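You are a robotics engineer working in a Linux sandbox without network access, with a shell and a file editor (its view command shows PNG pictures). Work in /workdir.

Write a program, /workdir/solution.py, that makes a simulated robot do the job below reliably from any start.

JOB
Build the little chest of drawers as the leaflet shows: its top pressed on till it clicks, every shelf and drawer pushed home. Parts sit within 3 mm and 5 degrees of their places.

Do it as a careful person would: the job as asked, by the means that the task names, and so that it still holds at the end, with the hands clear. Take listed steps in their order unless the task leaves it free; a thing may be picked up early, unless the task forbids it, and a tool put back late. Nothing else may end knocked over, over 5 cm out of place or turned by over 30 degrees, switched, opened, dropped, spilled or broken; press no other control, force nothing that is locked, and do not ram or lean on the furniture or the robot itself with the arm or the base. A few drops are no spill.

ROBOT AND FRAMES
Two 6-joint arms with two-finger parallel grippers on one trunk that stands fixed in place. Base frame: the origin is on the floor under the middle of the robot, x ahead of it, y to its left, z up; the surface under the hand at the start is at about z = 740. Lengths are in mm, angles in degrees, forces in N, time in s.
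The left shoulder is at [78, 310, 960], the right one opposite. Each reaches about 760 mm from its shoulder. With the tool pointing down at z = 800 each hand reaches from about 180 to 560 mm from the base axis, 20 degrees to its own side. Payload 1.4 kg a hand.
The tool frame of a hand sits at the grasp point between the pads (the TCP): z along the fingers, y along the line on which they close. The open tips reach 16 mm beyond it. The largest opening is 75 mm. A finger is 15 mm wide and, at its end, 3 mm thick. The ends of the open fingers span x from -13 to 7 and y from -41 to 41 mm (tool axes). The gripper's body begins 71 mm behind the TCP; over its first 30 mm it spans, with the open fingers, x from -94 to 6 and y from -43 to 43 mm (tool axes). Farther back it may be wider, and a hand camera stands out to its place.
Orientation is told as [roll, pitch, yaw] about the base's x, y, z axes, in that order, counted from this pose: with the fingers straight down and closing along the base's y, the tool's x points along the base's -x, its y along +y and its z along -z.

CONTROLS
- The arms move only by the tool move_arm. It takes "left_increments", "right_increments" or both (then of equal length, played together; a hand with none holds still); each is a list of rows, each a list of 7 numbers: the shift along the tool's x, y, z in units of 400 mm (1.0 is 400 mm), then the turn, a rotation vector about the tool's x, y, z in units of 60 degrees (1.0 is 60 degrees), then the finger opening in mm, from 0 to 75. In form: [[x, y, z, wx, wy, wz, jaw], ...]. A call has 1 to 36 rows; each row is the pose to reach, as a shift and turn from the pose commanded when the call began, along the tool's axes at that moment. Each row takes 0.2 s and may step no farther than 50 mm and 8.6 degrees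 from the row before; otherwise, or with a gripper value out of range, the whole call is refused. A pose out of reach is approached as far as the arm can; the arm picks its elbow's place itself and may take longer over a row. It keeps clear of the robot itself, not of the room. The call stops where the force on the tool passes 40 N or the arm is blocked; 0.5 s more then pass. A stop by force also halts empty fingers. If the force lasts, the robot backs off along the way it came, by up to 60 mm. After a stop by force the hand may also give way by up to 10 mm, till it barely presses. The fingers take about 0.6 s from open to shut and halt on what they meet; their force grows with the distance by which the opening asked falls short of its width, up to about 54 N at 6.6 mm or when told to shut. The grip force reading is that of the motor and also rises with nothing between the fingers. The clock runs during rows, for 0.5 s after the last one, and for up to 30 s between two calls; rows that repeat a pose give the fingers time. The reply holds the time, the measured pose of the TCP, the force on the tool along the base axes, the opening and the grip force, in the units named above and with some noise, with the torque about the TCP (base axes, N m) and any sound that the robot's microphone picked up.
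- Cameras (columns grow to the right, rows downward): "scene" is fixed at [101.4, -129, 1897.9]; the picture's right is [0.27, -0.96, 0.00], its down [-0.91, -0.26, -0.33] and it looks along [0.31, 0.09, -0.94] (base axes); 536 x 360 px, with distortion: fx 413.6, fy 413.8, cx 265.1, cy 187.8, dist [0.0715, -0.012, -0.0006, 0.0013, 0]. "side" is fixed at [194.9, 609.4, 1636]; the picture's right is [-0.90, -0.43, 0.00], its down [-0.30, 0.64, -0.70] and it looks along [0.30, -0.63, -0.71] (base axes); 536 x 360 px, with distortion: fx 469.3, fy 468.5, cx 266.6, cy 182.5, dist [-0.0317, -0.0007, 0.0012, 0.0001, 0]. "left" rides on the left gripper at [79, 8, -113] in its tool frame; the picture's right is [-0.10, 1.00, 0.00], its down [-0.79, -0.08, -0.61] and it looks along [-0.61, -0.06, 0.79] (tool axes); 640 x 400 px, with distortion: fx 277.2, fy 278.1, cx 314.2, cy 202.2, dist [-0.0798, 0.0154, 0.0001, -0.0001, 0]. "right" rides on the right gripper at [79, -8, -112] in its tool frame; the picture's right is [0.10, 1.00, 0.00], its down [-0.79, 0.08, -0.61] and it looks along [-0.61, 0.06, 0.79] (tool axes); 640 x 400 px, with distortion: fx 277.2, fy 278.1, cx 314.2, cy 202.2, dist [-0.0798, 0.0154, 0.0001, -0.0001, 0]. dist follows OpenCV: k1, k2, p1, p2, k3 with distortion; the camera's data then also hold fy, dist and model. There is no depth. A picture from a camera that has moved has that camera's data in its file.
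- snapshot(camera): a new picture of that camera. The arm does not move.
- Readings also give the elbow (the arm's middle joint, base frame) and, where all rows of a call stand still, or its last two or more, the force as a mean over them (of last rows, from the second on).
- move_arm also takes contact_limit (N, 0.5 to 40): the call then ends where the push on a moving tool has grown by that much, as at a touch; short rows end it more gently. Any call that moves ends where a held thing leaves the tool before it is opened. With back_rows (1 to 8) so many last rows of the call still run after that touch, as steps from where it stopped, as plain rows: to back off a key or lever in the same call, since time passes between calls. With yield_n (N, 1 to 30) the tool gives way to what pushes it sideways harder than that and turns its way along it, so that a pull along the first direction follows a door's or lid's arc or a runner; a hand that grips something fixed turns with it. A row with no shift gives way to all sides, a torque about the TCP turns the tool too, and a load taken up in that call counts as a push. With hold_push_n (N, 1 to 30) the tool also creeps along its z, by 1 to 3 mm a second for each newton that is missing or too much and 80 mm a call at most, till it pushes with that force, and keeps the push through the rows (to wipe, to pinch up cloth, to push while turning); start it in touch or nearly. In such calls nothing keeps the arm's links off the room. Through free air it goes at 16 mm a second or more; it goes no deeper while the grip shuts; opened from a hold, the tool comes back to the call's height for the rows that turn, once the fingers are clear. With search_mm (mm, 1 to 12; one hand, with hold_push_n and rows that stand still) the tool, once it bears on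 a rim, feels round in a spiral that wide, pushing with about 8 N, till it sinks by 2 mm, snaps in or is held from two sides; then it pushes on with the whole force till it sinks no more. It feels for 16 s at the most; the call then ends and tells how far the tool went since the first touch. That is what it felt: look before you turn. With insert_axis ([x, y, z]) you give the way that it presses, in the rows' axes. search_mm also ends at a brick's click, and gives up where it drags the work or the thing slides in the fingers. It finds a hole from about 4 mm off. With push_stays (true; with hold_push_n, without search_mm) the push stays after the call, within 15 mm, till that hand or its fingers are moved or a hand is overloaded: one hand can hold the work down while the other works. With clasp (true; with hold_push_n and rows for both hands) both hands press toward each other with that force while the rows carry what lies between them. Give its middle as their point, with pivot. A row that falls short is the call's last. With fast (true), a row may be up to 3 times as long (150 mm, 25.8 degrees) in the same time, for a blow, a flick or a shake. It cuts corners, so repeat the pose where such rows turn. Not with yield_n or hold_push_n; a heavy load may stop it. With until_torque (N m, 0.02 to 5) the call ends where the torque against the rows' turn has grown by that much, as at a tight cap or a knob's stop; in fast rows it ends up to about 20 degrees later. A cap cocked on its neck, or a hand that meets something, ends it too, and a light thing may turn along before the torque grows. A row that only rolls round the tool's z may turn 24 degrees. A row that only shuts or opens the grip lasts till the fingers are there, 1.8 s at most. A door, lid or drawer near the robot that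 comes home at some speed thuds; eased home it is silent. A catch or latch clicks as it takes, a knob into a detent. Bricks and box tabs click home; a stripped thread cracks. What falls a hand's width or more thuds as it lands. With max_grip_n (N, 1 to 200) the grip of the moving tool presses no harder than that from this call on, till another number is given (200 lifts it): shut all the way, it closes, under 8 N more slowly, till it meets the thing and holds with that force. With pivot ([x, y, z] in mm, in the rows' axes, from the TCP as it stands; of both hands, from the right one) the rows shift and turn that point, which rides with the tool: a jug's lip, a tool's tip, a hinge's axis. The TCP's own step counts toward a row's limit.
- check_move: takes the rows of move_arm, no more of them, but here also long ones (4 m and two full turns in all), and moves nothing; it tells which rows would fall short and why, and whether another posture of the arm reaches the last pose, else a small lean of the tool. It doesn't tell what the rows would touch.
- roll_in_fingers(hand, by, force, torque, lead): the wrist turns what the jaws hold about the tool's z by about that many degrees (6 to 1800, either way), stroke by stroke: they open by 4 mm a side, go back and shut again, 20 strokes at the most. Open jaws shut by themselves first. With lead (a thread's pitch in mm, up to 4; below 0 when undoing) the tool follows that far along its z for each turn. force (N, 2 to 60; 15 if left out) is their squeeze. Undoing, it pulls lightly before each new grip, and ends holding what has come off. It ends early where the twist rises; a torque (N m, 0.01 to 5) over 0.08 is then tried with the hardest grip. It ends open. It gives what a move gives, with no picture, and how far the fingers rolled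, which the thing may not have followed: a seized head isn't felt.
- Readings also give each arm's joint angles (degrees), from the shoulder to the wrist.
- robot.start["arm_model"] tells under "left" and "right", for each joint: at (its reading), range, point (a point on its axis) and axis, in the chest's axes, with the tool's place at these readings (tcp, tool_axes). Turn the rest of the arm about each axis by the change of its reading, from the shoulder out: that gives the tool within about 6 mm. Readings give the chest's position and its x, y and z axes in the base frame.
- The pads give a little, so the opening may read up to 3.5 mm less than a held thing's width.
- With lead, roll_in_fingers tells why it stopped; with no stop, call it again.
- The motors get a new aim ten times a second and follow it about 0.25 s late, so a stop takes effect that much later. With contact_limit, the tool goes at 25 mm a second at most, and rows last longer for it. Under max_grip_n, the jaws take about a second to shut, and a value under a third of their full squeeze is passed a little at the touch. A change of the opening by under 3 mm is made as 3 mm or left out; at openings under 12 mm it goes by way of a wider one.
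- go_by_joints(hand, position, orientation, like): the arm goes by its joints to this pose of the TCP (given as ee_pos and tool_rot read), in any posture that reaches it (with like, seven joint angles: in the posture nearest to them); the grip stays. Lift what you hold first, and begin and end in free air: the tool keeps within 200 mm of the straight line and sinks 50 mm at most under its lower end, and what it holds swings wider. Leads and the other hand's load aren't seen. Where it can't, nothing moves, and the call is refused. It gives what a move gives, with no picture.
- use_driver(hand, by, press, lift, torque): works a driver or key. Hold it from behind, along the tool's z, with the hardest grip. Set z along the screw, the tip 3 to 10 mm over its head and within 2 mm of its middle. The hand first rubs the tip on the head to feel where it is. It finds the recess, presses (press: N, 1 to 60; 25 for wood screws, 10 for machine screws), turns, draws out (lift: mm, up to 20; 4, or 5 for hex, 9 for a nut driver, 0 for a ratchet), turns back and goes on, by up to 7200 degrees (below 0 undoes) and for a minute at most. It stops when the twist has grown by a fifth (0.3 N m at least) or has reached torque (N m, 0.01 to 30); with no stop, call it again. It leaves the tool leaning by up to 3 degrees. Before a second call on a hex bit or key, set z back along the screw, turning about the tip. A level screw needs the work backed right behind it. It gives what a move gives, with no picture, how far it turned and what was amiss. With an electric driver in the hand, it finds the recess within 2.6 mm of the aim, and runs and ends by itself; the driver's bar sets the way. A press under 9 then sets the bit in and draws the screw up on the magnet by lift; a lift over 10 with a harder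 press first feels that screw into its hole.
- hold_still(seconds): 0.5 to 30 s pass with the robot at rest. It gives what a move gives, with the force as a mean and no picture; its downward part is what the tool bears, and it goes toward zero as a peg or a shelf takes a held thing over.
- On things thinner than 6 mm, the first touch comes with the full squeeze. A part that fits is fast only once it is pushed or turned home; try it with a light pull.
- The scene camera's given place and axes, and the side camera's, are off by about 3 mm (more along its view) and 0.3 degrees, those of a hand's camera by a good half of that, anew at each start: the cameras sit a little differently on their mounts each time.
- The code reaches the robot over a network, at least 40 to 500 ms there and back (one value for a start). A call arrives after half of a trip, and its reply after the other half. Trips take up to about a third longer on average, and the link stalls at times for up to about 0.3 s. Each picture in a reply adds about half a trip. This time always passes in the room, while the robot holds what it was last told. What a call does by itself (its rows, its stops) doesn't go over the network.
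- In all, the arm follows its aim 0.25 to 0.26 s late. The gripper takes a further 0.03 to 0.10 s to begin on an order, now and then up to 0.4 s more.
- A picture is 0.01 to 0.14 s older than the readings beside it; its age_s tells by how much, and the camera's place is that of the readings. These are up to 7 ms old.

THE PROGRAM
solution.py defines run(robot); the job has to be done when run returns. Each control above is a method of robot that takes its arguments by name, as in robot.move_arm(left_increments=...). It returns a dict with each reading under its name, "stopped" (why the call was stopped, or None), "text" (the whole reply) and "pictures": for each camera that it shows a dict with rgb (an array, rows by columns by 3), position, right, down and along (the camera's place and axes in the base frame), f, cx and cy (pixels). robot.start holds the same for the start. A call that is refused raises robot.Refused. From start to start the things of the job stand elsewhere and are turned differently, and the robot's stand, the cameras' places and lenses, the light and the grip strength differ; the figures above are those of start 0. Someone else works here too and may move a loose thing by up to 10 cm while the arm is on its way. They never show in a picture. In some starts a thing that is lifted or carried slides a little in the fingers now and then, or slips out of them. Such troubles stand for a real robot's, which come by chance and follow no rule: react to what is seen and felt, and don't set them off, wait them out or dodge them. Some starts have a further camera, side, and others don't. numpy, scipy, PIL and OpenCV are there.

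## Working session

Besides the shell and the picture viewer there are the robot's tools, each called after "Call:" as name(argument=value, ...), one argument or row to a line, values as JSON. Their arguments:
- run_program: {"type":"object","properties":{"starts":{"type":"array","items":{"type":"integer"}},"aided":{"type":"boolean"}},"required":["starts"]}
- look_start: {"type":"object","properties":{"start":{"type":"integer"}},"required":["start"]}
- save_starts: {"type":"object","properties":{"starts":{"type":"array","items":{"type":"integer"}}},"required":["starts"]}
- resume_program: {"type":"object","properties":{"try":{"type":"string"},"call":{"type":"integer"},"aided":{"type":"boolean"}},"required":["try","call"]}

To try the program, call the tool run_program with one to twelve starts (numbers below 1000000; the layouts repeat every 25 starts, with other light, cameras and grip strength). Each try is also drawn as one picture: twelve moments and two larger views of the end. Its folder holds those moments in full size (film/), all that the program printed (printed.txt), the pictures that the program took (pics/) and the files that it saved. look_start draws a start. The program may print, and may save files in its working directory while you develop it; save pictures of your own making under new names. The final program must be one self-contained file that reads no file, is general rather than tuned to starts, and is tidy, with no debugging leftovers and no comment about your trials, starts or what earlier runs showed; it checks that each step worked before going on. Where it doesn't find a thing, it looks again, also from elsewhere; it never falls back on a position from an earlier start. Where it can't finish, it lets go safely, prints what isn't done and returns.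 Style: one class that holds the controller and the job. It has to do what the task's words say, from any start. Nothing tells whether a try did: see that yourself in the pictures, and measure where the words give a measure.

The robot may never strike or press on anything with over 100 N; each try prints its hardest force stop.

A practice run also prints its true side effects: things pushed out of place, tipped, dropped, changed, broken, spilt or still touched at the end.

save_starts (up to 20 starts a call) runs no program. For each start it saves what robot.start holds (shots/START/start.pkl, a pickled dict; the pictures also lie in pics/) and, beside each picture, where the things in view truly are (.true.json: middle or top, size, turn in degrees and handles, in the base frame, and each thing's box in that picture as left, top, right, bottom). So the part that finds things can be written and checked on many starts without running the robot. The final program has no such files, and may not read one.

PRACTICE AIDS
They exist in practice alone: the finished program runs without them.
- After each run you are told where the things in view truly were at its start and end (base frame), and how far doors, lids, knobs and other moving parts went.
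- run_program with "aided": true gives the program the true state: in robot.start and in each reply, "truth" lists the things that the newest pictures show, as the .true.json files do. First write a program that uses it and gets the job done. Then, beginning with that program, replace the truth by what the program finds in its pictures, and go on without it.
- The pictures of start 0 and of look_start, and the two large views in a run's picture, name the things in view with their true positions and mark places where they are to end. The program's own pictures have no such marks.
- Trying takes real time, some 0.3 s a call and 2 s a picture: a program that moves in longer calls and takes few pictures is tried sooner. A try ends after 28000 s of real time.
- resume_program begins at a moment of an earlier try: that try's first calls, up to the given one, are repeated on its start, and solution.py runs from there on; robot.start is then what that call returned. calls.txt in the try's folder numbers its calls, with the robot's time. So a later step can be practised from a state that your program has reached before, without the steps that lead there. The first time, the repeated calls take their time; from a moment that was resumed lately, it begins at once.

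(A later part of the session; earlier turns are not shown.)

Call:
run_program(
  starts=[2272,2273,2274,2275,2276,2277,2278,2279,2280,2281,2282,2283],
  aided=true,
)

```text
start 2272: the program ran to its end; ended at 2017 s after 849 calls; force stops 0; side effects: none; picture: runs/051_start2272/film.png
truly, at the start (base frame, mm): chest side middle [556.0, 178.0, 833.0], turned -90.0 degrees; chest divider middle [550.0, 134.0, 833.0], turned -90.0 degrees; chest side middle [556.0, 90.0, 833.0], turned -90.0 degrees; chest back panel middle [550.0, 217.0, 820.0], turned 0.0 degrees; chest shelf middle [375.0, 200.0, 761.0], turned -90.0 degrees; chest shelf middle [375.0, 114.0, 761.0], turned -90.0 degrees; chest shelf middle [375.0, 28.0, 761.0], turned -90.0 degrees; chest shelf middle [375.0, -58.0, 761.0], turned -90.0 degrees; blue screw drawer middle [331.0, -560.0, 768.0], turned 126.0 degrees; blue screw drawer middle [348.0, -137.0, 768.0], turned 93.0 degrees; yellow screw drawer middle [324.0, -271.0, 768.0], turned 22.0 degrees; yellow screw drawer middle [535.0, -620.0, 768.0], turned 156.0 degrees; red screw drawer middle [565.0, -479.0, 768.0], turned 109.0 degrees; red screw drawer middle [383.0, -445.0, 768.0], turned -90.0 degrees; chest top middle [545.0, -23.0, 771.0], turned 0.0 degrees; chest parts board middle [465.0, -200.0, 755.0], turned -90.0 degrees
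truly, at the end (base frame, mm): chest side middle [590.0, -110.0, 835.0], turned -135.0 degrees; chest divider middle [539.0, -153.0, 835.0], turned -135.0 degrees; chest side middle [496.0, -204.0, 835.0], turned -135.0 degrees; chest back panel middle [583.0, -197.0, 838.0], turned -135.0 degrees; chest shelf middle [563.0, -130.0, 861.0], turned -135.0 degrees; chest shelf middle [517.0, -177.0, 861.0], turned -135.0 degrees; chest shelf middle [563.0, -130.0, 815.0], turned -135.0 degrees; chest shelf middle [516.0, -177.0, 815.0], turned -135.0 degrees; blue screw drawer middle [558.0, -125.0, 792.0], turned -135.0 degrees; blue screw drawer middle [511.0, -172.0, 792.0], turned -135.0 degrees; yellow screw drawer middle [511.0, -172.0, 837.0], turned -135.0 degrees; yellow screw drawer middle [558.0, -126.0, 837.0], turned -135.0 degrees; red screw drawer middle [558.0, -126.0, 883.0], turned -135.0 degrees; red screw drawer middle [511.0, -172.0, 883.0], turned -135.0 degrees; chest top middle [539.0, -153.0, 926.0], turned 45.0 degrees

start 2273: the program ran to its end; ended at 2408 s after 1079 calls; force stops 0; side effects: none; picture: runs/051_start2273/film.png
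truly, at the start (base frame, mm): chest side middle [556.0, 178.0, 833.0], turned -90.0 degrees; chest divider middle [550.0, 134.0, 833.0], turned -90.0 degrees; chest side middle [556.0, 90.0, 833.0], turned -90.0 degrees; chest back panel middle [550.0, 217.0, 820.0], turned 0.0 degrees; chest shelf middle [375.0, 200.0, 761.0], turned -90.0 degrees; chest shelf middle [375.0, 114.0, 761.0], turned -90.0 degrees; chest shelf middle [375.0, 28.0, 761.0], turned -90.0 degrees; chest shelf middle [375.0, -58.0, 761.0], turned -90.0 degrees; blue screw drawer middle [383.0, -530.0, 768.0], turned -90.0 degrees; blue screw drawer middle [542.0, -360.0, 768.0], turned -90.0 degrees; yellow screw drawer middle [313.0, -180.0, 768.0], turned -5.0 degrees; yellow screw drawer middle [564.0, -526.0, 768.0], turned -91.0 degrees; red screw drawer middle [458.0, -607.0, 768.0], turned 86.0 degrees; red screw drawer middle [379.0, -425.0, 768.0], turned 44.0 degrees; chest top middle [545.0, -23.0, 771.0], turned 0.0 degrees; hinge box middle [360.0, -835.0, 748.0], turned -6.0 degrees
truly, at the end (base frame, mm): chest side middle [586.0, -114.0, 835.0], turned -134.0 degrees; chest divider middle [535.0, -157.0, 835.0], turned -134.0 degrees; chest side middle [494.0, -209.0, 835.0], turned -134.0 degrees; chest back panel middle [580.0, -201.0, 838.0], turned -134.0 degrees; chest shelf middle [559.0, -134.0, 861.0], turned -134.0 degrees; chest shelf middle [514.0, -181.0, 861.0], turned -134.0 degrees; chest shelf middle [559.0, -134.0, 815.0], turned -134.0 degrees; chest shelf middle [513.0, -181.0, 815.0], turned -134.0 degrees; blue screw drawer middle [508.0, -177.0, 792.0], turned -134.0 degrees; blue screw drawer middle [555.0, -129.0, 792.0], turned -134.0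 degrees; yellow screw drawer middle [554.0, -130.0, 837.0], turned -134.0 degrees; yellow screw drawer middle [508.0, -177.0, 837.0], turned -134.0 degrees; red screw drawer middle [555.0, -130.0, 883.0], turned -134.0 degrees; red screw drawer middle [508.0, -177.0, 883.0], turned -135.0 degrees; chest top middle [535.0, -157.0, 926.0], turned 46.0 degrees

start 2274: the program ran to its end; ended at 1191 s after 355 calls; force stops 0; side effects: chest back is still touched; picture: runs/051_start2274/film.png
truly, at the start (base frame, mm): chest side middle [556.0, 228.0, 833.0], turned -90.0 degrees; chest divider middle [550.0, 184.0, 833.0], turned -90.0 degrees; chest side middle [556.0, 140.0, 833.0], turned -90.0 degrees; chest back panel middle [550.0, 267.0, 820.0], turned 0.0 degrees; chest shelf middle [375.0, 250.0, 761.0], turned -90.0 degrees; chest shelf middle [375.0, 164.0, 761.0], turned -90.0 degrees; chest shelf middle [375.0, 78.0, 761.0], turned -90.0 degrees; chest shelf middle [375.0, -8.0, 761.0], turned -90.0 degrees; blue screw drawer middle [351.0, -516.0, 768.0], turned 78.0 degrees; blue screw drawer middle [392.0, -157.0, 768.0], turned -171.0 degrees; yellow screw drawer middle [369.0, -295.0, 768.0], turned 90.0 degrees; yellow screw drawer middle [518.0, -516.0, 768.0], turned -161.0 degrees; red screw drawer middle [543.0, -395.0, 768.0], turned -90.0 degrees; red screw drawer middle [383.0, -395.0, 768.0], turned -90.0 degrees; chest top middle [545.0, 27.0, 771.0], turned 0.0 degrees; chest parts board middle [465.0, -150.0, 755.0], turned -90.0 degrees
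truly, at the end (base frame, mm): chest side middle [593.0, -70.0, 835.0], turned -139.0 degrees; chest divider middle [539.0, -109.0, 835.0], turned -139.0 degrees; chest side middle [493.0, -157.0, 835.0], turned -139.0 degrees; chest back panel middle [63.0, -85.0, 228.0], turned -125.0 degrees; chest shelf middle [375.0, 250.0, 761.0], turned -90.0 degrees; chest shelf middle [375.0, 164.0, 761.0], turned -90.0 degrees; chest shelf middle [375.0, 78.0, 761.0], turned -90.0 degrees; chest shelf middle [375.0, -8.0, 761.0], turned -90.0 degrees; blue screw drawer middle [351.0, -516.0, 768.0], turned 78.0 degrees; blue screw drawer middle [392.0, -157.0, 768.0], turned -171.0 degrees; yellow screw drawer middle [369.0, -295.0, 768.0], turned 90.0 degrees; yellow screw drawer middle [518.0, -516.0, 768.0], turned -161.0 degrees; red screw drawer middle [543.0, -395.0, 768.0], turned -90.0 degrees; red screw drawer middle [383.0, -395.0, 768.0], turned -90.0 degrees; chest top middle [376.0, 36.0, 786.0], turned 0.0 degrees
Not done: slide the back down, and all that follows.

start 2275: the program ran to its end; ended at 2198 s after 953 calls; force stops 0; side effects: none; picture: runs/051_start2275/film.png
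truly, at the start (base frame, mm): chest side middle [556.0, 228.0, 833.0], turned -90.0 degrees; chest divider middle [550.0, 184.0, 833.0], turned -90.0 degrees; chest side middle [556.0, 140.0, 833.0], turned -90.0 degrees; chest back panel middle [550.0, 267.0, 820.0], turned 0.0 degrees; chest shelf middle [375.0, 250.0, 761.0], turned -90.0 degrees; chest shelf middle [375.0, 164.0, 761.0], turned -90.0 degrees; chest shelf middle [375.0, 78.0, 761.0], turned -90.0 degrees; chest shelf middle [375.0, -8.0, 761.0], turned -90.0 degrees; blue screw drawer middle [439.0, -551.0, 768.0], turned 160.0 degrees; blue screw drawer middle [542.0, -310.0, 768.0], turned -90.0 degrees; yellow screw drawer middle [381.0, -281.0, 768.0], turned -16.0 degrees; yellow screw drawer middle [552.0, -557.0, 768.0], turned -156.0 degrees; red screw drawer middle [543.0, -395.0, 768.0], turned -90.0 degrees; red screw drawer middle [383.0, -395.0, 768.0], turned -90.0 degrees; chest top middle [545.0, 27.0, 771.0], turned 0.0 degrees; chest parts board middle [465.0, -150.0, 755.0], turned -90.0 degrees
truly, at the end (base frame, mm): chest side middle [586.0, -64.0, 835.0], turned -135.0 degrees; chest divider middle [535.0, -107.0, 835.0], turned -135.0 degrees; chest side middle [493.0, -158.0, 835.0], turned -135.0 degrees; chest back panel middle [580.0, -151.0, 838.0], turned -135.0 degrees; chest shelf middle [559.0, -85.0, 861.0], turned -135.0 degrees; chest shelf middle [513.0, -131.0, 861.0], turned -134.0 degrees; chest shelf middle [559.0, -84.0, 815.0], turned -134.0 degrees; chest shelf middle [513.0, -131.0, 815.0], turned -135.0 degrees; blue screw drawer middle [554.0, -79.0, 792.0], turned -134.0 degrees; blue screw drawer middle [508.0, -126.0, 792.0], turned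 -135.0 degrees; yellow screw drawer middle [554.0, -79.0, 837.0], turned -135.0 degrees; yellow screw drawer middle [508.0, -126.0, 837.0], turned -135.0 degrees; red screw drawer middle [508.0, -126.0, 883.0], turned -135.0 degrees; red screw drawer middle [555.0, -79.0, 883.0], turned -135.0 degrees; chest top middle [535.0, -107.0, 926.0], turned 46.0 degrees

start 2276: the program ran to its end; ended at 787 s after 276 calls; force stops 0; side effects: none; picture: runs/051_start2276/film.png
truly, at the start (base frame, mm): chest side middle [556.0, 278.0, 833.0], turned -90.0 degrees; chest divider middle [550.0, 234.0, 833.0], turned -90.0 degrees; chest side middle [556.0, 190.0, 833.0], turned -90.0 degrees; chest back panel middle [550.0, 317.0, 820.0], turned 0.0 degrees; chest shelf middle [375.0, 300.0, 761.0], turned -90.0 degrees; chest shelf middle [375.0, 214.0, 761.0], turned -90.0 degrees; chest shelf middle [375.0, 128.0, 761.0], turned -90.0 degrees; chest shelf middle [375.0, 42.0, 761.0], turned -90.0 degrees; blue screw drawer middle [304.0, -359.0, 768.0], turned 165.0 degrees; blue screw drawer middle [542.0, -260.0, 768.0], turned -90.0 degrees; yellow screw drawer middle [373.0, -141.0, 768.0], turned -104.0 degrees; yellow screw drawer middle [523.0, -501.0, 768.0], turned 157.0 degrees; red screw drawer middle [568.0, -357.0, 768.0], turned -75.0 degrees; red screw drawer middle [407.0, -281.0, 768.0], turned 175.0 degrees; chest top middle [545.0, 77.0, 771.0], turned 0.0 degrees; chest parts board middle [465.0, -100.0, 755.0], turned -90.0 degrees
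truly, at the end (base frame, mm): chest side middle [580.0, -8.0, 835.0], turned -136.0 degrees; chest divider middle [529.0, -50.0, 835.0], turned -135.0 degrees; chest side middle [486.0, -101.0, 835.0], turned -135.0 degrees; chest back panel middle [365.0, 24.0, 767.0], turned -78.0 degrees; chest shelf middle [375.0, 300.0, 761.0], turned -90.0 degrees; chest shelf middle [375.0, 214.0, 761.0], turned -90.0 degrees; chest shelf middle [375.0, 128.0, 761.0], turned -90.0 degrees; chest shelf middle [380.0, 44.0, 761.0], turned -85.0 degrees; blue screw drawer middle [304.0, -359.0, 768.0], turned 165.0 degrees; blue screw drawer middle [542.0, -260.0, 768.0], turned -90.0 degrees; yellow screw drawer middle [373.0, -141.0, 768.0], turned -104.0 degrees; yellow screw drawer middle [523.0, -501.0, 768.0], turned 157.0 degrees; red screw drawer middle [568.0, -357.0, 768.0], turned -75.0 degrees; red screw drawer middle [407.0, -281.0, 768.0], turned 175.0 degrees; chest top middle [376.0, 170.0, 786.0], turned 0.0 degrees; hinge box middle [360.0, -735.0, 748.0], turned -6.0 degrees
Not done: slide the back down, and all that follows.

start 2277: the program ran to its end; ended at 2092 s after 878 calls; force stops 0; side effects: none; picture: runs/051_start2277/film.png
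truly, at the start (base frame, mm): chest side middle [556.0, 178.0, 833.0], turned -90.0 degrees; chest divider middle [550.0, 134.0, 833.0], turned -90.0 degrees; chest side middle [556.0, 90.0, 833.0], turned -90.0 degrees; chest back panel middle [550.0, 217.0, 820.0], turned 0.0 degrees; chest shelf middle [375.0, 200.0, 761.0], turned -90.0 degrees; chest shelf middle [375.0, 114.0, 761.0], turned -90.0 degrees; chest shelf middle [375.0, 28.0, 761.0], turned -90.0 degrees; chest shelf middle [375.0, -58.0, 761.0], turned -90.0 degrees; blue screw drawer middle [316.0, -536.0, 768.0], turned 164.0 degrees; blue screw drawer middle [542.0, -360.0, 768.0], turned -90.0 degrees; yellow screw drawer middle [382.0, -360.0, 768.0], turned -90.0 degrees; yellow screw drawer middle [545.0, -560.0, 768.0], turned 149.0 degrees; red screw drawer middle [543.0, -445.0, 768.0], turned -90.0 degrees; red screw drawer middle [340.0, -206.0, 768.0], turned 12.0 degrees; chest top middle [545.0, -23.0, 771.0], turned 0.0 degrees; chest parts board middle [465.0, -200.0, 755.0], turned -90.0 degrees
truly, at the end (base frame, mm): chest side middle [580.0, -110.0, 835.0], turned -132.0 degrees; chest divider middle [531.0, -154.0, 835.0], turned -133.0 degrees; chest side middle [491.0, -207.0, 835.0], turned -132.0 degrees; chest back panel middle [577.0, -196.0, 838.0], turned -132.0 degrees; chest shelf middle [554.0, -131.0, 861.0], turned -132.0 degrees; chest shelf middle [510.0, -180.0, 861.0], turned -132.0 degrees; chest shelf middle [554.0, -131.0, 815.0], turned -133.0 degrees; chest shelf middle [510.0, -179.0, 815.0], turned -132.0 degrees; blue screw drawer middle [504.0, -175.0, 792.0], turned -132.0 degrees; blue screw drawer middle [549.0, -126.0, 792.0], turned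 -132.0 degrees; yellow screw drawer middle [504.0, -175.0, 837.0], turned -133.0 degrees; yellow screw drawer middle [549.0, -126.0, 837.0], turned -132.0 degrees; red screw drawer middle [549.0, -126.0, 883.0], turned -132.0 degrees; red screw drawer middle [504.0, -176.0, 883.0], turned -132.0 degrees; chest top middle [531.0, -154.0, 926.0], turned 48.0 degrees

start 2278: the program ran to its end; ended at 2019 s after 908 calls; force stops 0; side effects: none; picture: runs/051_start2278/film.png
truly, at the start (base frame, mm): chest side middle [556.0, 278.0, 833.0], turned -90.0 degrees; chest divider middle [550.0, 234.0, 833.0], turned -90.0 degrees; chest side middle [556.0, 190.0, 833.0], turned -90.0 degrees; chest back panel middle [550.0, 317.0, 820.0], turned 0.0 degrees; chest shelf middle [375.0, 300.0, 761.0], turned -90.0 degrees; chest shelf middle [375.0, 214.0, 761.0], turned -90.0 degrees; chest shelf middle [375.0, 128.0, 761.0], turned -90.0 degrees; chest shelf middle [375.0, 42.0, 761.0], turned -90.0 degrees; blue screw drawer middle [383.0, -430.0, 768.0], turned -90.0 degrees; blue screw drawer middle [590.0, -281.0, 768.0], turned 108.0 degrees; yellow screw drawer middle [349.0, -501.0, 768.0], turned 91.0 degrees; yellow screw drawer middle [514.0, -478.0, 768.0], turned 174.0 degrees; red screw drawer middle [343.0, -217.0, 768.0], turned 179.0 degrees; red screw drawer middle [629.0, -458.0, 768.0], turned -87.0 degrees; chest top middle [545.0, 77.0, 771.0], turned 0.0 degrees; hinge box middle [360.0, -735.0, 748.0], turned -6.0 degrees
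truly, at the end (base frame, mm): chest side middle [587.0, -10.0, 835.0], turned -133.0 degrees; chest divider middle [538.0, -54.0, 835.0], turned -134.0 degrees; chest side middle [497.0, -106.0, 835.0], turned -133.0 degrees; chest back panel middle [583.0, -97.0, 838.0], turned -133.0 degrees; chest shelf middle [561.0, -32.0, 861.0], turned -134.0 degrees; chest shelf middle [516.0, -79.0, 861.0], turned -133.0 degrees; chest shelf middle [561.0, -31.0, 815.0], turned -134.0 degrees; chest shelf middle [515.0, -79.0, 815.0], turned -133.0 degrees; blue screw drawer middle [511.0, -74.0, 792.0], turned -133.0 degrees; blue screw drawer middle [556.0, -26.0, 792.0], turned -133.0 degrees; yellow screw drawer middle [556.0, -26.0, 837.0], turned -133.0 degrees; yellow screw drawer middle [511.0, -74.0, 837.0], turned -133.0 degrees; red screw drawer middle [557.0, -26.0, 883.0], turned -133.0 degrees; red screw drawer middle [511.0, -74.0, 883.0], turned -133.0 degrees; chest top middle [538.0, -54.0, 926.0], turned 47.0 degrees; hinge box middle [360.0, -735.0, 748.0], turned -6.0 degrees

start 2279: the program ran to its end; ended at 237 s after 82 calls; force stops 0; side effects: chest top is still touched; picture: runs/051_start2279/film.png
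truly, at the start (base frame, mm): chest side middle [556.0, 178.0, 833.0], turned -90.0 degrees; chest divider middle [550.0, 134.0, 833.0], turned -90.0 degrees; chest side middle [556.0, 90.0, 833.0], turned -90.0 degrees; chest back panel middle [550.0, 217.0, 820.0], turned 0.0 degrees; chest shelf middle [375.0, 200.0, 761.0], turned -90.0 degrees; chest shelf middle [375.0, 114.0, 761.0], turned -90.0 degrees; chest shelf middle [375.0, 28.0, 761.0], turned -90.0 degrees; chest shelf middle [375.0, -58.0, 761.0], turned -90.0 degrees; blue screw drawer middle [374.0, -317.0, 768.0], turned 43.0 degrees; blue screw drawer middle [542.0, -360.0, 768.0], turned -90.0 degrees; yellow screw drawer middle [336.0, -173.0, 768.0], turned 73.0 degrees; yellow screw drawer middle [582.0, -555.0, 768.0], turned -179.0 degrees; red screw drawer middle [543.0, -445.0, 768.0], turned -90.0 degrees; red screw drawer middle [383.0, -445.0, 768.0], turned -90.0 degrees; chest top middle [545.0, -23.0, 771.0], turned 0.0 degrees; chest parts board middle [465.0, -200.0, 755.0], turned -90.0 degrees
truly, at the end (base frame, mm): chest side middle [556.0, 178.0, 833.0], turned -90.0 degrees; chest divider middle [550.0, 134.0, 833.0], turned -90.0 degrees; chest side middle [556.0, 90.0, 833.0], turned -90.0 degrees; chest back panel middle [550.0, 217.0, 820.0], turned 0.0 degrees; chest shelf middle [375.0, 200.0, 761.0], turned -90.0 degrees; chest shelf middle [375.0, 114.0, 761.0], turned -90.0 degrees; chest shelf middle [375.0, 28.0, 761.0], turned -90.0 degrees; chest shelf middle [375.0, -58.0, 761.0], turned -90.0 degrees; blue screw drawer middle [374.0, -317.0, 768.0], turned 43.0 degrees; blue screw drawer middle [543.0, -360.0, 768.0], turned -90.0 degrees; yellow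 screw drawer middle [337.0, -174.0, 768.0], turned 72.0 degrees; yellow screw drawer middle [582.0, -555.0, 768.0], turned -179.0 degrees; red screw drawer middle [543.0, -445.0, 768.0], turned -90.0 degrees; red screw drawer middle [383.0, -445.0, 768.0], turned -90.0 degrees; chest top middle [232.0, -144.0, 844.0], turned -54.0 degrees
Not done: lay the top aside, and all that follows.

start 2280: the program ran to its end; ended at 544 s after 163 calls; force stops 0; side effects: none; picture: runs/051_start2280/film.png
truly, at the start (base frame, mm): chest side middle [556.0, 278.0, 833.0], turned -90.0 degrees; chest divider middle [550.0, 234.0, 833.0], turned -90.0 degrees; chest side middle [556.0, 190.0, 833.0], turned -90.0 degrees; chest back panel middle [550.0, 317.0, 820.0], turned 0.0 degrees; chest shelf middle [375.0, 300.0, 761.0], turned -90.0 degrees; chest shelf middle [375.0, 214.0, 761.0], turned -90.0 degrees; chest shelf middle [375.0, 128.0, 761.0], turned -90.0 degrees; chest shelf middle [375.0, 42.0, 761.0], turned -90.0 degrees; blue screw drawer middle [343.0, -469.0, 768.0], turned -49.0 degrees; blue screw drawer middle [453.0, -264.0, 768.0], turned 86.0 degrees; yellow screw drawer middle [388.0, -147.0, 768.0], turned 149.0 degrees; yellow screw drawer middle [534.0, -492.0, 768.0], turned 152.0 degrees; red screw drawer middle [543.0, -345.0, 768.0], turned -90.0 degrees; red screw drawer middle [383.0, -345.0, 768.0], turned -90.0 degrees; chest top middle [545.0, 77.0, 771.0], turned 0.0 degrees; chest parts board middle [465.0, -100.0, 755.0], turned -90.0 degrees
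truly, at the end (base frame, mm): chest side middle [556.0, 278.0, 833.0], turned -90.0 degrees; chest divider middle [550.0, 239.0, 833.0], turned -90.0 degrees; chest side middle [562.0, 193.0, 821.0], turned -90.0 degrees; chest back panel middle [550.0, 317.0, 820.0], turned 0.0 degrees; chest shelf middle [375.0, 300.0, 761.0], turned -90.0 degrees; chest shelf middle [375.0, 214.0, 761.0], turned -90.0 degrees; chest shelf middle [375.0, 128.0, 761.0], turned -90.0 degrees; chest shelf middle [375.0, 42.0, 761.0], turned -90.0 degrees; blue screw drawer middle [343.0, -469.0, 768.0], turned -49.0 degrees; blue screw drawer middle [453.0, -264.0, 768.0], turned 86.0 degrees; yellow screw drawer middle [383.0, -142.0, 768.0], turned 155.0 degrees; yellow screw drawer middle [534.0, -492.0, 768.0], turned 152.0 degrees; red screw drawer middle [543.0, -345.0, 768.0], turned -90.0 degrees; red screw drawer middle [383.0, -345.0, 768.0], turned -90.0 degrees; chest top middle [375.0, 171.0, 786.0], turned 0.0 degrees; hinge box middle [360.0, -735.0, 748.0], turned -6.0 degrees
Not done: stand the right side, and all that follows.

start 2281: the program ran to its end; ended at 2247 s after 927 calls; force stops 0; side effects: none; picture: runs/051_start2281/film.png
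truly, at the start (base frame, mm): chest side middle [556.0, 278.0, 833.0], turned -90.0 degrees; chest divider middle [550.0, 234.0, 833.0], turned -90.0 degrees; chest side middle [556.0, 190.0, 833.0], turned -90.0 degrees; chest back panel middle [550.0, 317.0, 820.0], turned 0.0 degrees; chest shelf middle [375.0, 300.0, 761.0], turned -90.0 degrees; chest shelf middle [375.0, 214.0, 761.0], turned -90.0 degrees; chest shelf middle [375.0, 128.0, 761.0], turned -90.0 degrees; chest shelf middle [375.0, 42.0, 761.0], turned -90.0 degrees; blue screw drawer middle [373.0, -495.0, 768.0], turned -66.0 degrees; blue screw drawer middle [542.0, -260.0, 768.0], turned -90.0 degrees; yellow screw drawer middle [371.0, -150.0, 768.0], turned -80.0 degrees; yellow screw drawer middle [578.0, -454.0, 768.0], turned 125.0 degrees; red screw drawer middle [543.0, -345.0, 768.0], turned -90.0 degrees; red screw drawer middle [390.0, -302.0, 768.0], turned 50.0 degrees; chest top middle [545.0, 77.0, 771.0], turned 0.0 degrees; chest parts board middle [465.0, -100.0, 755.0], turned -90.0 degrees
truly, at the end (base frame, mm): chest side middle [590.0, -36.0, 835.0], turned -140.0 degrees; chest divider middle [535.0, -74.0, 835.0], turned -140.0 degrees; chest side middle [489.0, -121.0, 835.0], turned -140.0 degrees; chest back panel middle [576.0, -122.0, 838.0], turned -140.0 degrees; chest shelf middle [561.0, -54.0, 861.0], turned -140.0 degrees; chest shelf middle [511.0, -96.0, 861.0], turned -140.0 degrees; chest shelf middle [561.0, -54.0, 815.0], turned -140.0 degrees; chest shelf middle [511.0, -96.0, 815.0], turned -140.0 degrees; blue screw drawer middle [557.0, -48.0, 792.0], turned -140.0 degrees; blue screw drawer middle [507.0, -91.0, 792.0], turned -140.0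 degrees; yellow screw drawer middle [507.0, -91.0, 837.0], turned -140.0 degrees; yellow screw drawer middle [557.0, -48.0, 837.0], turned -140.0 degrees; red screw drawer middle [557.0, -49.0, 883.0], turned -140.0 degrees; red screw drawer middle [507.0, -91.0, 883.0], turned -140.0 degrees; chest top middle [535.0, -74.0, 926.0], turned 40.0 degrees; hinge box middle [360.0, -735.0, 748.0], turned -6.0 degrees

start 2282: the program ran to its end; ended at 2413 s after 925 calls; force stops 0; side effects: none; picture: runs/051_start2282/film.png
truly, at the start (base frame, mm): chest side middle [506.0, 328.0, 833.0], turned -90.0 degrees; chest divider middle [500.0, 284.0, 833.0], turned -90.0 degrees; chest side middle [506.0, 240.0, 833.0], turned -90.0 degrees; chest back panel middle [500.0, 367.0, 820.0], turned 0.0 degrees; chest shelf middle [325.0, 350.0, 761.0], turned -90.0 degrees; chest shelf middle [325.0, 264.0, 761.0], turned -90.0 degrees; chest shelf middle [325.0, 178.0, 761.0], turned -90.0 degrees; chest shelf middle [325.0, 92.0, 761.0], turned -90.0 degrees; blue screw drawer middle [296.0, -428.0, 768.0], turned 61.0 degrees; blue screw drawer middle [493.0, -210.0, 768.0], turned -90.0 degrees; yellow screw drawer middle [298.0, -200.0, 768.0], turned 58.0 degrees; yellow screw drawer middle [496.0, -458.0, 768.0], turned -142.0 degrees; red screw drawer middle [494.0, -345.0, 768.0], turned -90.0 degrees; red screw drawer middle [333.0, -295.0, 768.0], turned -90.0 degrees; chest top middle [523.0, 114.0, 771.0], turned -178.0 degrees; hinge box middle [310.0, -685.0, 748.0], turned -6.0 degrees
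truly, at the end (base frame, mm): chest side middle [558.0, -25.0, 835.0], turned -141.0 degrees; chest divider middle [504.0, -63.0, 835.0], turned -141.0 degrees; chest side middle [456.0, -109.0, 835.0], turned -141.0 degrees; chest back panel middle [543.0, -111.0, 838.0], turned -141.0 degrees; chest shelf middle [530.0, -43.0, 861.0], turned -141.0 degrees; chest shelf middle [479.0, -84.0, 861.0], turned -141.0 degrees; chest shelf middle [530.0, -42.0, 815.0], turned -141.0 degrees; chest shelf middle [479.0, -84.0, 815.0], turned -141.0 degrees; blue screw drawer middle [475.0, -79.0, 792.0], turned -141.0 degrees; blue screw drawer middle [525.0, -37.0, 792.0], turned -141.0 degrees; yellow screw drawer middle [525.0, -37.0, 837.0], turned -141.0 degrees; yellow screw drawer middle [475.0, -78.0, 837.0], turned -141.0 degrees; red screw drawer middle [525.0, -37.0, 883.0], turned -141.0 degrees; red screw drawer middle [475.0, -79.0, 883.0], turned -141.0 degrees; chest top middle [503.0, -62.0, 926.0], turned -141.0 degrees; hinge box middle [310.0, -685.0, 748.0], turned -6.0 degrees

start 2283: the program ran to its end; ended at 714 s after 240 calls; force stops 0; side effects: chest back on the floor; picture: runs/051_start2283/film.png
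truly, at the start (base frame, mm): chest side middle [556.0, 178.0, 833.0], turned -90.0 degrees; chest divider middle [550.0, 134.0, 833.0], turned -90.0 degrees; chest side middle [556.0, 90.0, 833.0], turned -90.0 degrees; chest back panel middle [550.0, 217.0, 820.0], turned 0.0 degrees; chest shelf middle [375.0, 200.0, 761.0], turned -90.0 degrees; chest shelf middle [375.0, 114.0, 761.0], turned -90.0 degrees; chest shelf middle [375.0, 28.0, 761.0], turned -90.0 degrees; chest shelf middle [375.0, -58.0, 761.0], turned -90.0 degrees; blue screw drawer middle [339.0, -333.0, 768.0], turned -72.0 degrees; blue screw drawer middle [542.0, -360.0, 768.0], turned -90.0 degrees; yellow screw drawer middle [336.0, -178.0, 768.0], turned -94.0 degrees; yellow screw drawer middle [520.0, -602.0, 768.0], turned -147.0 degrees; red screw drawer middle [378.0, -615.0, 768.0], turned -73.0 degrees; red screw drawer middle [383.0, -445.0, 768.0], turned -90.0 degrees; chest top middle [545.0, -23.0, 771.0], turned 0.0 degrees; chest parts board middle [465.0, -200.0, 755.0], turned -90.0 degrees
truly, at the end (base frame, mm): chest side middle [573.0, -100.0, 835.0], turned -129.0 degrees; chest divider middle [527.0, -148.0, 835.0], turned -129.0 degrees; chest side middle [490.0, -203.0, 835.0], turned -129.0 degrees; chest back panel middle [357.0, 82.0, 3.0], turned 70.0 degrees; chest shelf middle [375.0, 200.0, 761.0], turned -90.0 degrees; chest shelf middle [375.0, 114.0, 761.0], turned -90.0 degrees; chest shelf middle [375.0, 28.0, 761.0], turned -90.0 degrees; chest shelf middle [375.0, -58.0, 761.0], turned -90.0 degrees; blue screw drawer middle [339.0, -333.0, 768.0], turned -72.0 degrees; blue screw drawer middle [543.0, -360.0, 768.0], turned -90.0 degrees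; yellow screw drawer middle [336.0, -178.0, 768.0], turned -94.0 degrees; yellow screw drawer middle [520.0, -602.0, 768.0], turned -147.0 degrees; red screw drawer middle [378.0, -615.0, 768.0], turned -73.0 degrees; red screw drawer middle [383.0, -445.0, 768.0], turned -90.0 degrees; chest top middle [375.0, 74.0, 786.0], turned 0.0 degrees
Not done: slide the back down, and all that follows.
```

```bash
cd /workdir; for r in 2272 2273 2275 2277 2278 2281 2282; do echo "$r drops: $(grep -c 'DROP ' runs/051_start$r/log.txt) $(grep 'DROP ' runs/051_start$r/log.txt | awk '{print $3}' | tr '\n' ' ')"; done; for r in 2274 2276 2279 2280 2283; do echo "== $r"; awk '/DROP /{p=1} p' runs/051_start$r/log.txt | grep "DROP\|TROUB\|HUNT\|grip \|SETD\|STOP\|TEXT\|jaw\|HANDOVER" | cut -c1-165 | uniq -f1 | head -22; done
```

```text
2272 drops: 1 b1 
2273 drops: 5 left shelf0 shelf0 shelf2 r0 
2275 drops: 4 b0 y1 y1 r1 
2277 drops: 2 top r1 
2278 drops: 4 top top y0 r0 
2281 drops: 3 divid r0 r0 
2282 drops: 4 top top y1 r0 
== 2274
[44] DROP top [564.3, -0.2, 836.2] [0.1, 0.1, 1.0]
[45] jaw l 31.60 31.60 0.20
[46] TROUBLE lay the top aside the top slipped
[58] HUNT top 5 [565.0, -1.0, 770.8] -89.37 up [0.0, 0.0, 10.0] 8s
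[58] HUNT top 5 [565.1, -1.1, 770.9] -89.56 up [0.1, 0.0, 10.0] 7s
[58] HUNT top 5 [565.0, -1.1, 771.0] -89.33 up [0.0, 0.0, 10.0] 7s
[60] grip l top w 16 1 [0.0, 0.0, 39.0] [0.0, 0.6, -0.8] at [565.2, -1.1, 748.8] -89.21 up [0.0, 0.0, 1.0]
[68] jaw l 0 15.60 59.70
[69] SETDOWN l top [-90.0, 271.0, 15.0] -89.79 [0.0, -0.0, 1.0]
[70] DROP top [545.8, -6.7, 805.7] [-0.0, 0.0, 1.0]
[71] jaw l 31.60 31.60 0.10
[72] TROUBLE lay the top aside the top slipped
[81] HUNT top 4 [543.9, -5.9, 770.6] 89.73 up [0.1, 0.0, 10.0] 6s
[81] HUNT top 4 [544.1, -5.7, 770.9] 89.51 up [-0.0, -0.0, 10.0] 6s
[81] HUNT top 4 [544.3, -6.2, 770.4] 89.56 up [-0.0, 0.0, 10.0] 6s
[83] grip l top w 16 1 [0.0, 0.0, 39.0] [0.0, 0.6, -0.8] at [543.7, -5.9, 749.0] -90.38 up [-0.0, -0.0, 1.0]
[90] jaw l 0 15.60 60.00
[91] STOPPED left stopped in row 3 (left hand): the held thing left the tool; the commanded pose is now the measured one
[91] TEXT ['stopped in row 3 (left hand): the held thing left the tool; the commanded pose is now the measured one']
[91] TROUBLE lay the top aside the top slipped
[102] HUNT top 4 [540.2, -3.5, 771.1] 89.59 up [-0.1, 0.0, 10.0] 5s
[102] HUNT top 4 [540.2, -3.4, 771.1] 89.98 up [0.0, 0.0, 10.0] 6s
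== 2276
[74] DROP right [494.8, -51.6, 874.4] [-0.1, -0.0, 1.0]
[75] jaw l 27.40 27.60 0.10
[76] TROUBLE stand the right side the right side slipped
[86] HUNT right 4 [557.1, 14.0, 780.4] -39.57 up [-0.1, -10.0, -0.0] 8s
[86] HUNT right 4 [558.1, 14.7, 779.7] -39.95 up [0.0, -10.0, -0.0] 7s
[86] HUNT right 4 [557.5, 14.2, 780.0] -39.73 up [-0.1, -10.0, -0.0] 7s
[88] grip l right w 12 0.40 [-46.6, -4.1, 113.3] [0.8, 0.6, 0.2] at [514.0, -28.8, 779.0] -40.37 up [0.0, -1.0, 0.0]
[96] jaw l 0 11.70 59.20
[98] HANDOVER l right
[101] TROUBLE stand the right side the right side has slid in the fingers
[101] HANDOVER l right
[105] grip r right w 64 0.40 [-0.0, -5.0, -19.7] [0.0, 0.5, 0.9] at [278.9, -0.8, 895.8] -83.31 up [-0.5, -0.9, -0.2]
[113] jaw r 0 63.20 57.90
[114] jaw l 53.20 53.00 0.00
[116] HANDOVER r right
[120] grip l right w 12 1 [-46.0, 0.0, 70.0] [0.7, 0.0, -0.7] at [290.8, -59.6, 915.9] -77.14 up [-0.9, -0.3, -0.4]
[126] jaw l 0 11.70 58.70
[127] jaw r 75 74.90 0.10
[145] jaw l 32 31.70 0.10
[148] grip l divid w 12 1 [-46.0, 0.0, 70.0] [0.8, 0.0, -0.6] at [545.9, 238.6, 771.4] -0.42 up [-0.0, 0.0, 1.0]
[155] jaw l 0 11.40 59.30
[179] jaw l 32 32.50 0.10
== 2279
[43] DROP top [214.5, -143.8, 918.2] [0.1, -0.0, 1.0]
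[44] jaw l 31.50 31.50 0.00
[45] TROUBLE lay the top aside the top slipped
[56] HUNT top 4 [263.3, 231.4, 827.3] 87.63 up [-8.1, 4.4, -3.9] 6s
[56] HUNT top 4 [250.6, -208.3, 770.7] 48.35 up [-2.3, -2.4, -9.5] 5s
[56] HUNT top 4 [251.0, -209.7, 770.1] 49.06 up [-2.2, -2.4, -9.5] 5s
[62] TEXT ['left hand out of reach, approached as far as the arm can: row 2 (row 2: the arm would meet the other arm; short by 10.0 mm and 1.0 degrees)']
[66] TEXT ["right hand out of reach, approached as far as the arm can: row 13 (row 13: the arm would meet the robot's body; short by 4.0 mm and 2.0 degrees)"]
[72] TEXT ["left hand out of reach, approached as far as the arm can: row 13 (row 13: the arm would meet the robot's body; short by 4.0 mm and 3.0 degrees)"]
[75] TEXT ["left hand out of reach, approached as far as the arm can: row 1 (row 1: the arm would meet the robot's body; short by 22.0 mm and 1.0 degrees)"]
== 2280
[43] DROP top [543.0, 82.3, 797.3] [-0.0, 0.0, 1.0]
[44] jaw l 31.70 31.60 0.00
[45] TROUBLE lay the top aside the top slipped
[54] HUNT top 4 [538.5, 84.1, 771.6] 89.60 up [-0.0, -0.0, 10.0] 6s
[54] HUNT top 4 [538.5, 84.4, 772.0] 89.18 up [-0.1, 0.0, 10.0] 6s
[54] HUNT top 4 [538.8, 84.1, 771.6] 89.22 up [-0.0, -0.0, 10.0] 5s
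[56] grip l top w 16 1 [0.0, 0.0, 39.0] [0.0, 0.4, -0.9] at [538.6, 84.3, 749.9] -90.53 up [-0.0, -0.0, 1.0]
[62] jaw l 0 15.70 57.70
[63] SETDOWN l top [-90.0, 271.0, 15.0] -89.93 [-0.0, -0.0, 1.0]
[69] jaw l 40 39.50 0.00
[71] grip r plint w 53 1 [0.0, -33.0, 27.0] [0.3, 0.0, -0.9] at [530.7, -106.3, 749.4] -0.04 up [0.0, -0.0, 1.0]
[78] jaw r 0 53.20 58.00
[82] jaw r 58 58.20 0.00
[84] grip l right w 12 1 [-46.0, 0.0, 70.0] [0.8, 0.0, -0.6] at [550.2, 194.3, 771.9] -0.00 up [-0.0, -0.0, 1.0]
[91] jaw l 0 11.50 58.40
[93] DROP right [556.3, 162.4, 879.4] [0.0, 0.0, 1.0]
[94] TEXT ['heard: thud']
[94] jaw l 27.50 27.40 0.00
[95] TROUBLE stand the right side the right side slipped
[106] HUNT right 4 [561.6, 161.1, 831.3] -6.13 up [0.1, 0.1, 10.0] 8s
[106] HUNT right 4 [560.8, 160.8, 831.2] -6.28 up [-0.0, 0.0, 10.0] 7s
[106] HUNT right 4 [561.2, 160.9, 832.0] -6.05 up [0.1, 0.1, 10.0] 7s
== 2283
[163] DROP back [362.5, 17.4, 862.8] [0.0, 0.1, 1.0]
[164] TEXT ['heard: thud']
[164] jaw l 21.30 21.10 0.00
[165] TEXT ['heard: thud']
[165] TROUBLE slide the back down the back slipped
[179] HUNT back 6 [348.1, -216.2, 752.4] -78.03 up [-10.0, 0.5, -0.1] 11s
[179] HUNT back 6 [515.0, -70.4, 943.5] 3.62 up [1.6, 0.1, -9.9] 11s
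[179] HUNT back 6 [506.9, -70.4, 942.2] 2.25 up [2.5, -0.0, -9.7] 11s
[194] HUNT back 6 [590.4, -76.1, 997.5] 2.21 up [-0.4, 2.4, 9.7] 11s
[194] HUNT back 6 [504.6, -94.8, 943.0] 22.91 up [2.0, -0.7, 9.8] 10s
[194] HUNT back 6 [629.4, -90.8, 967.4] 170.58 up [-3.5, -9.4, 0.3] 10s
[203] HUNT back 4 [613.5, -199.0, 979.8] 175.08 up [-3.6, -1.4, -9.2] 7s
[203] HUNT back 4 [659.2, -57.4, 793.8] -5.20 up [8.2, -4.6, 3.4] 7s
[203] HUNT back 4 [612.8, -162.3, 988.9] 177.59 up [-3.6, 4.2, 8.3] 8s
[213] HUNT back 4 [611.0, -19.9, 791.8] -5.38 up [9.2, -3.7, -1.5] 7s
[213] HUNT back 4 [440.4, -255.4, 957.4] 140.45 up [-6.6, -0.6, 7.5] 7s
[213] HUNT back 4 [530.5, -179.8, 959.4] -51.67 up [1.3, -1.1, -9.9] 7s
[224] HUNT back 4 [329.7, -176.4, 807.8] -86.38 up [-6.1, 7.9, -0.5] 7s
[224] HUNT back 4 [555.4, -163.2, 965.9] -138.88 up [8.3, 4.1, 3.8] 7s
[224] HUNT back 4 [584.2, -82.3, 922.9] -4.02 up [-7.9, 6.1, -0.1] 7s
[228] TEXT ['left hand out of reach, approached as far as the arm can: row 16 (row 16: joint 4 at its end (1 is at the shoulder); short by 23.0 mm and 2.0 degrees)']
[237] HUNT back 4 [255.3, 280.4, 827.9] -7.31 up [-0.1, 7.9, 6.1] 7s
```

```bash
cd /workdir && ls && cat build.sh && wc -l s/* && diff -r s s_050 && echo same
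```

```text
build.sh
cmp.py
core.py
dev.py
ed.py
fitall.py
fitarm.py
fiterr.py
fitgeo.py
fitk.py
geo.py
lg.sh
mont.py
off.py
pics
reach.py
res.sh
runs
s
s_018
s_023
s_031
s_034
s_036
s_037
s_043
s_050
shots
solution.py
src
start0
t1.py
t_edges.py
t_scene.py
t_site.py
tmp
tools_truth.py
view.py
x.py
#!/bin/bash
# build.sh [dev files...]: core.py = the program; solution.py = core + dev files
cd /workdir; cat s/[a-z]_*.py > core.py; cat core.py "$@" > solution.py
rm -rf tmp/tickets; mkdir -p tmp/tickets; chmod 777 tmp/tickets
   463 s/a_geometry.py
   167 s/b_pictures.py
   292 s/c_arms.py
   543 s/d_seeing.py
   167 s/e_paths.py
   477 s/f_hands.py
   200 s/g_job.py
     4 s/h_run.py
  2313 total
same
```

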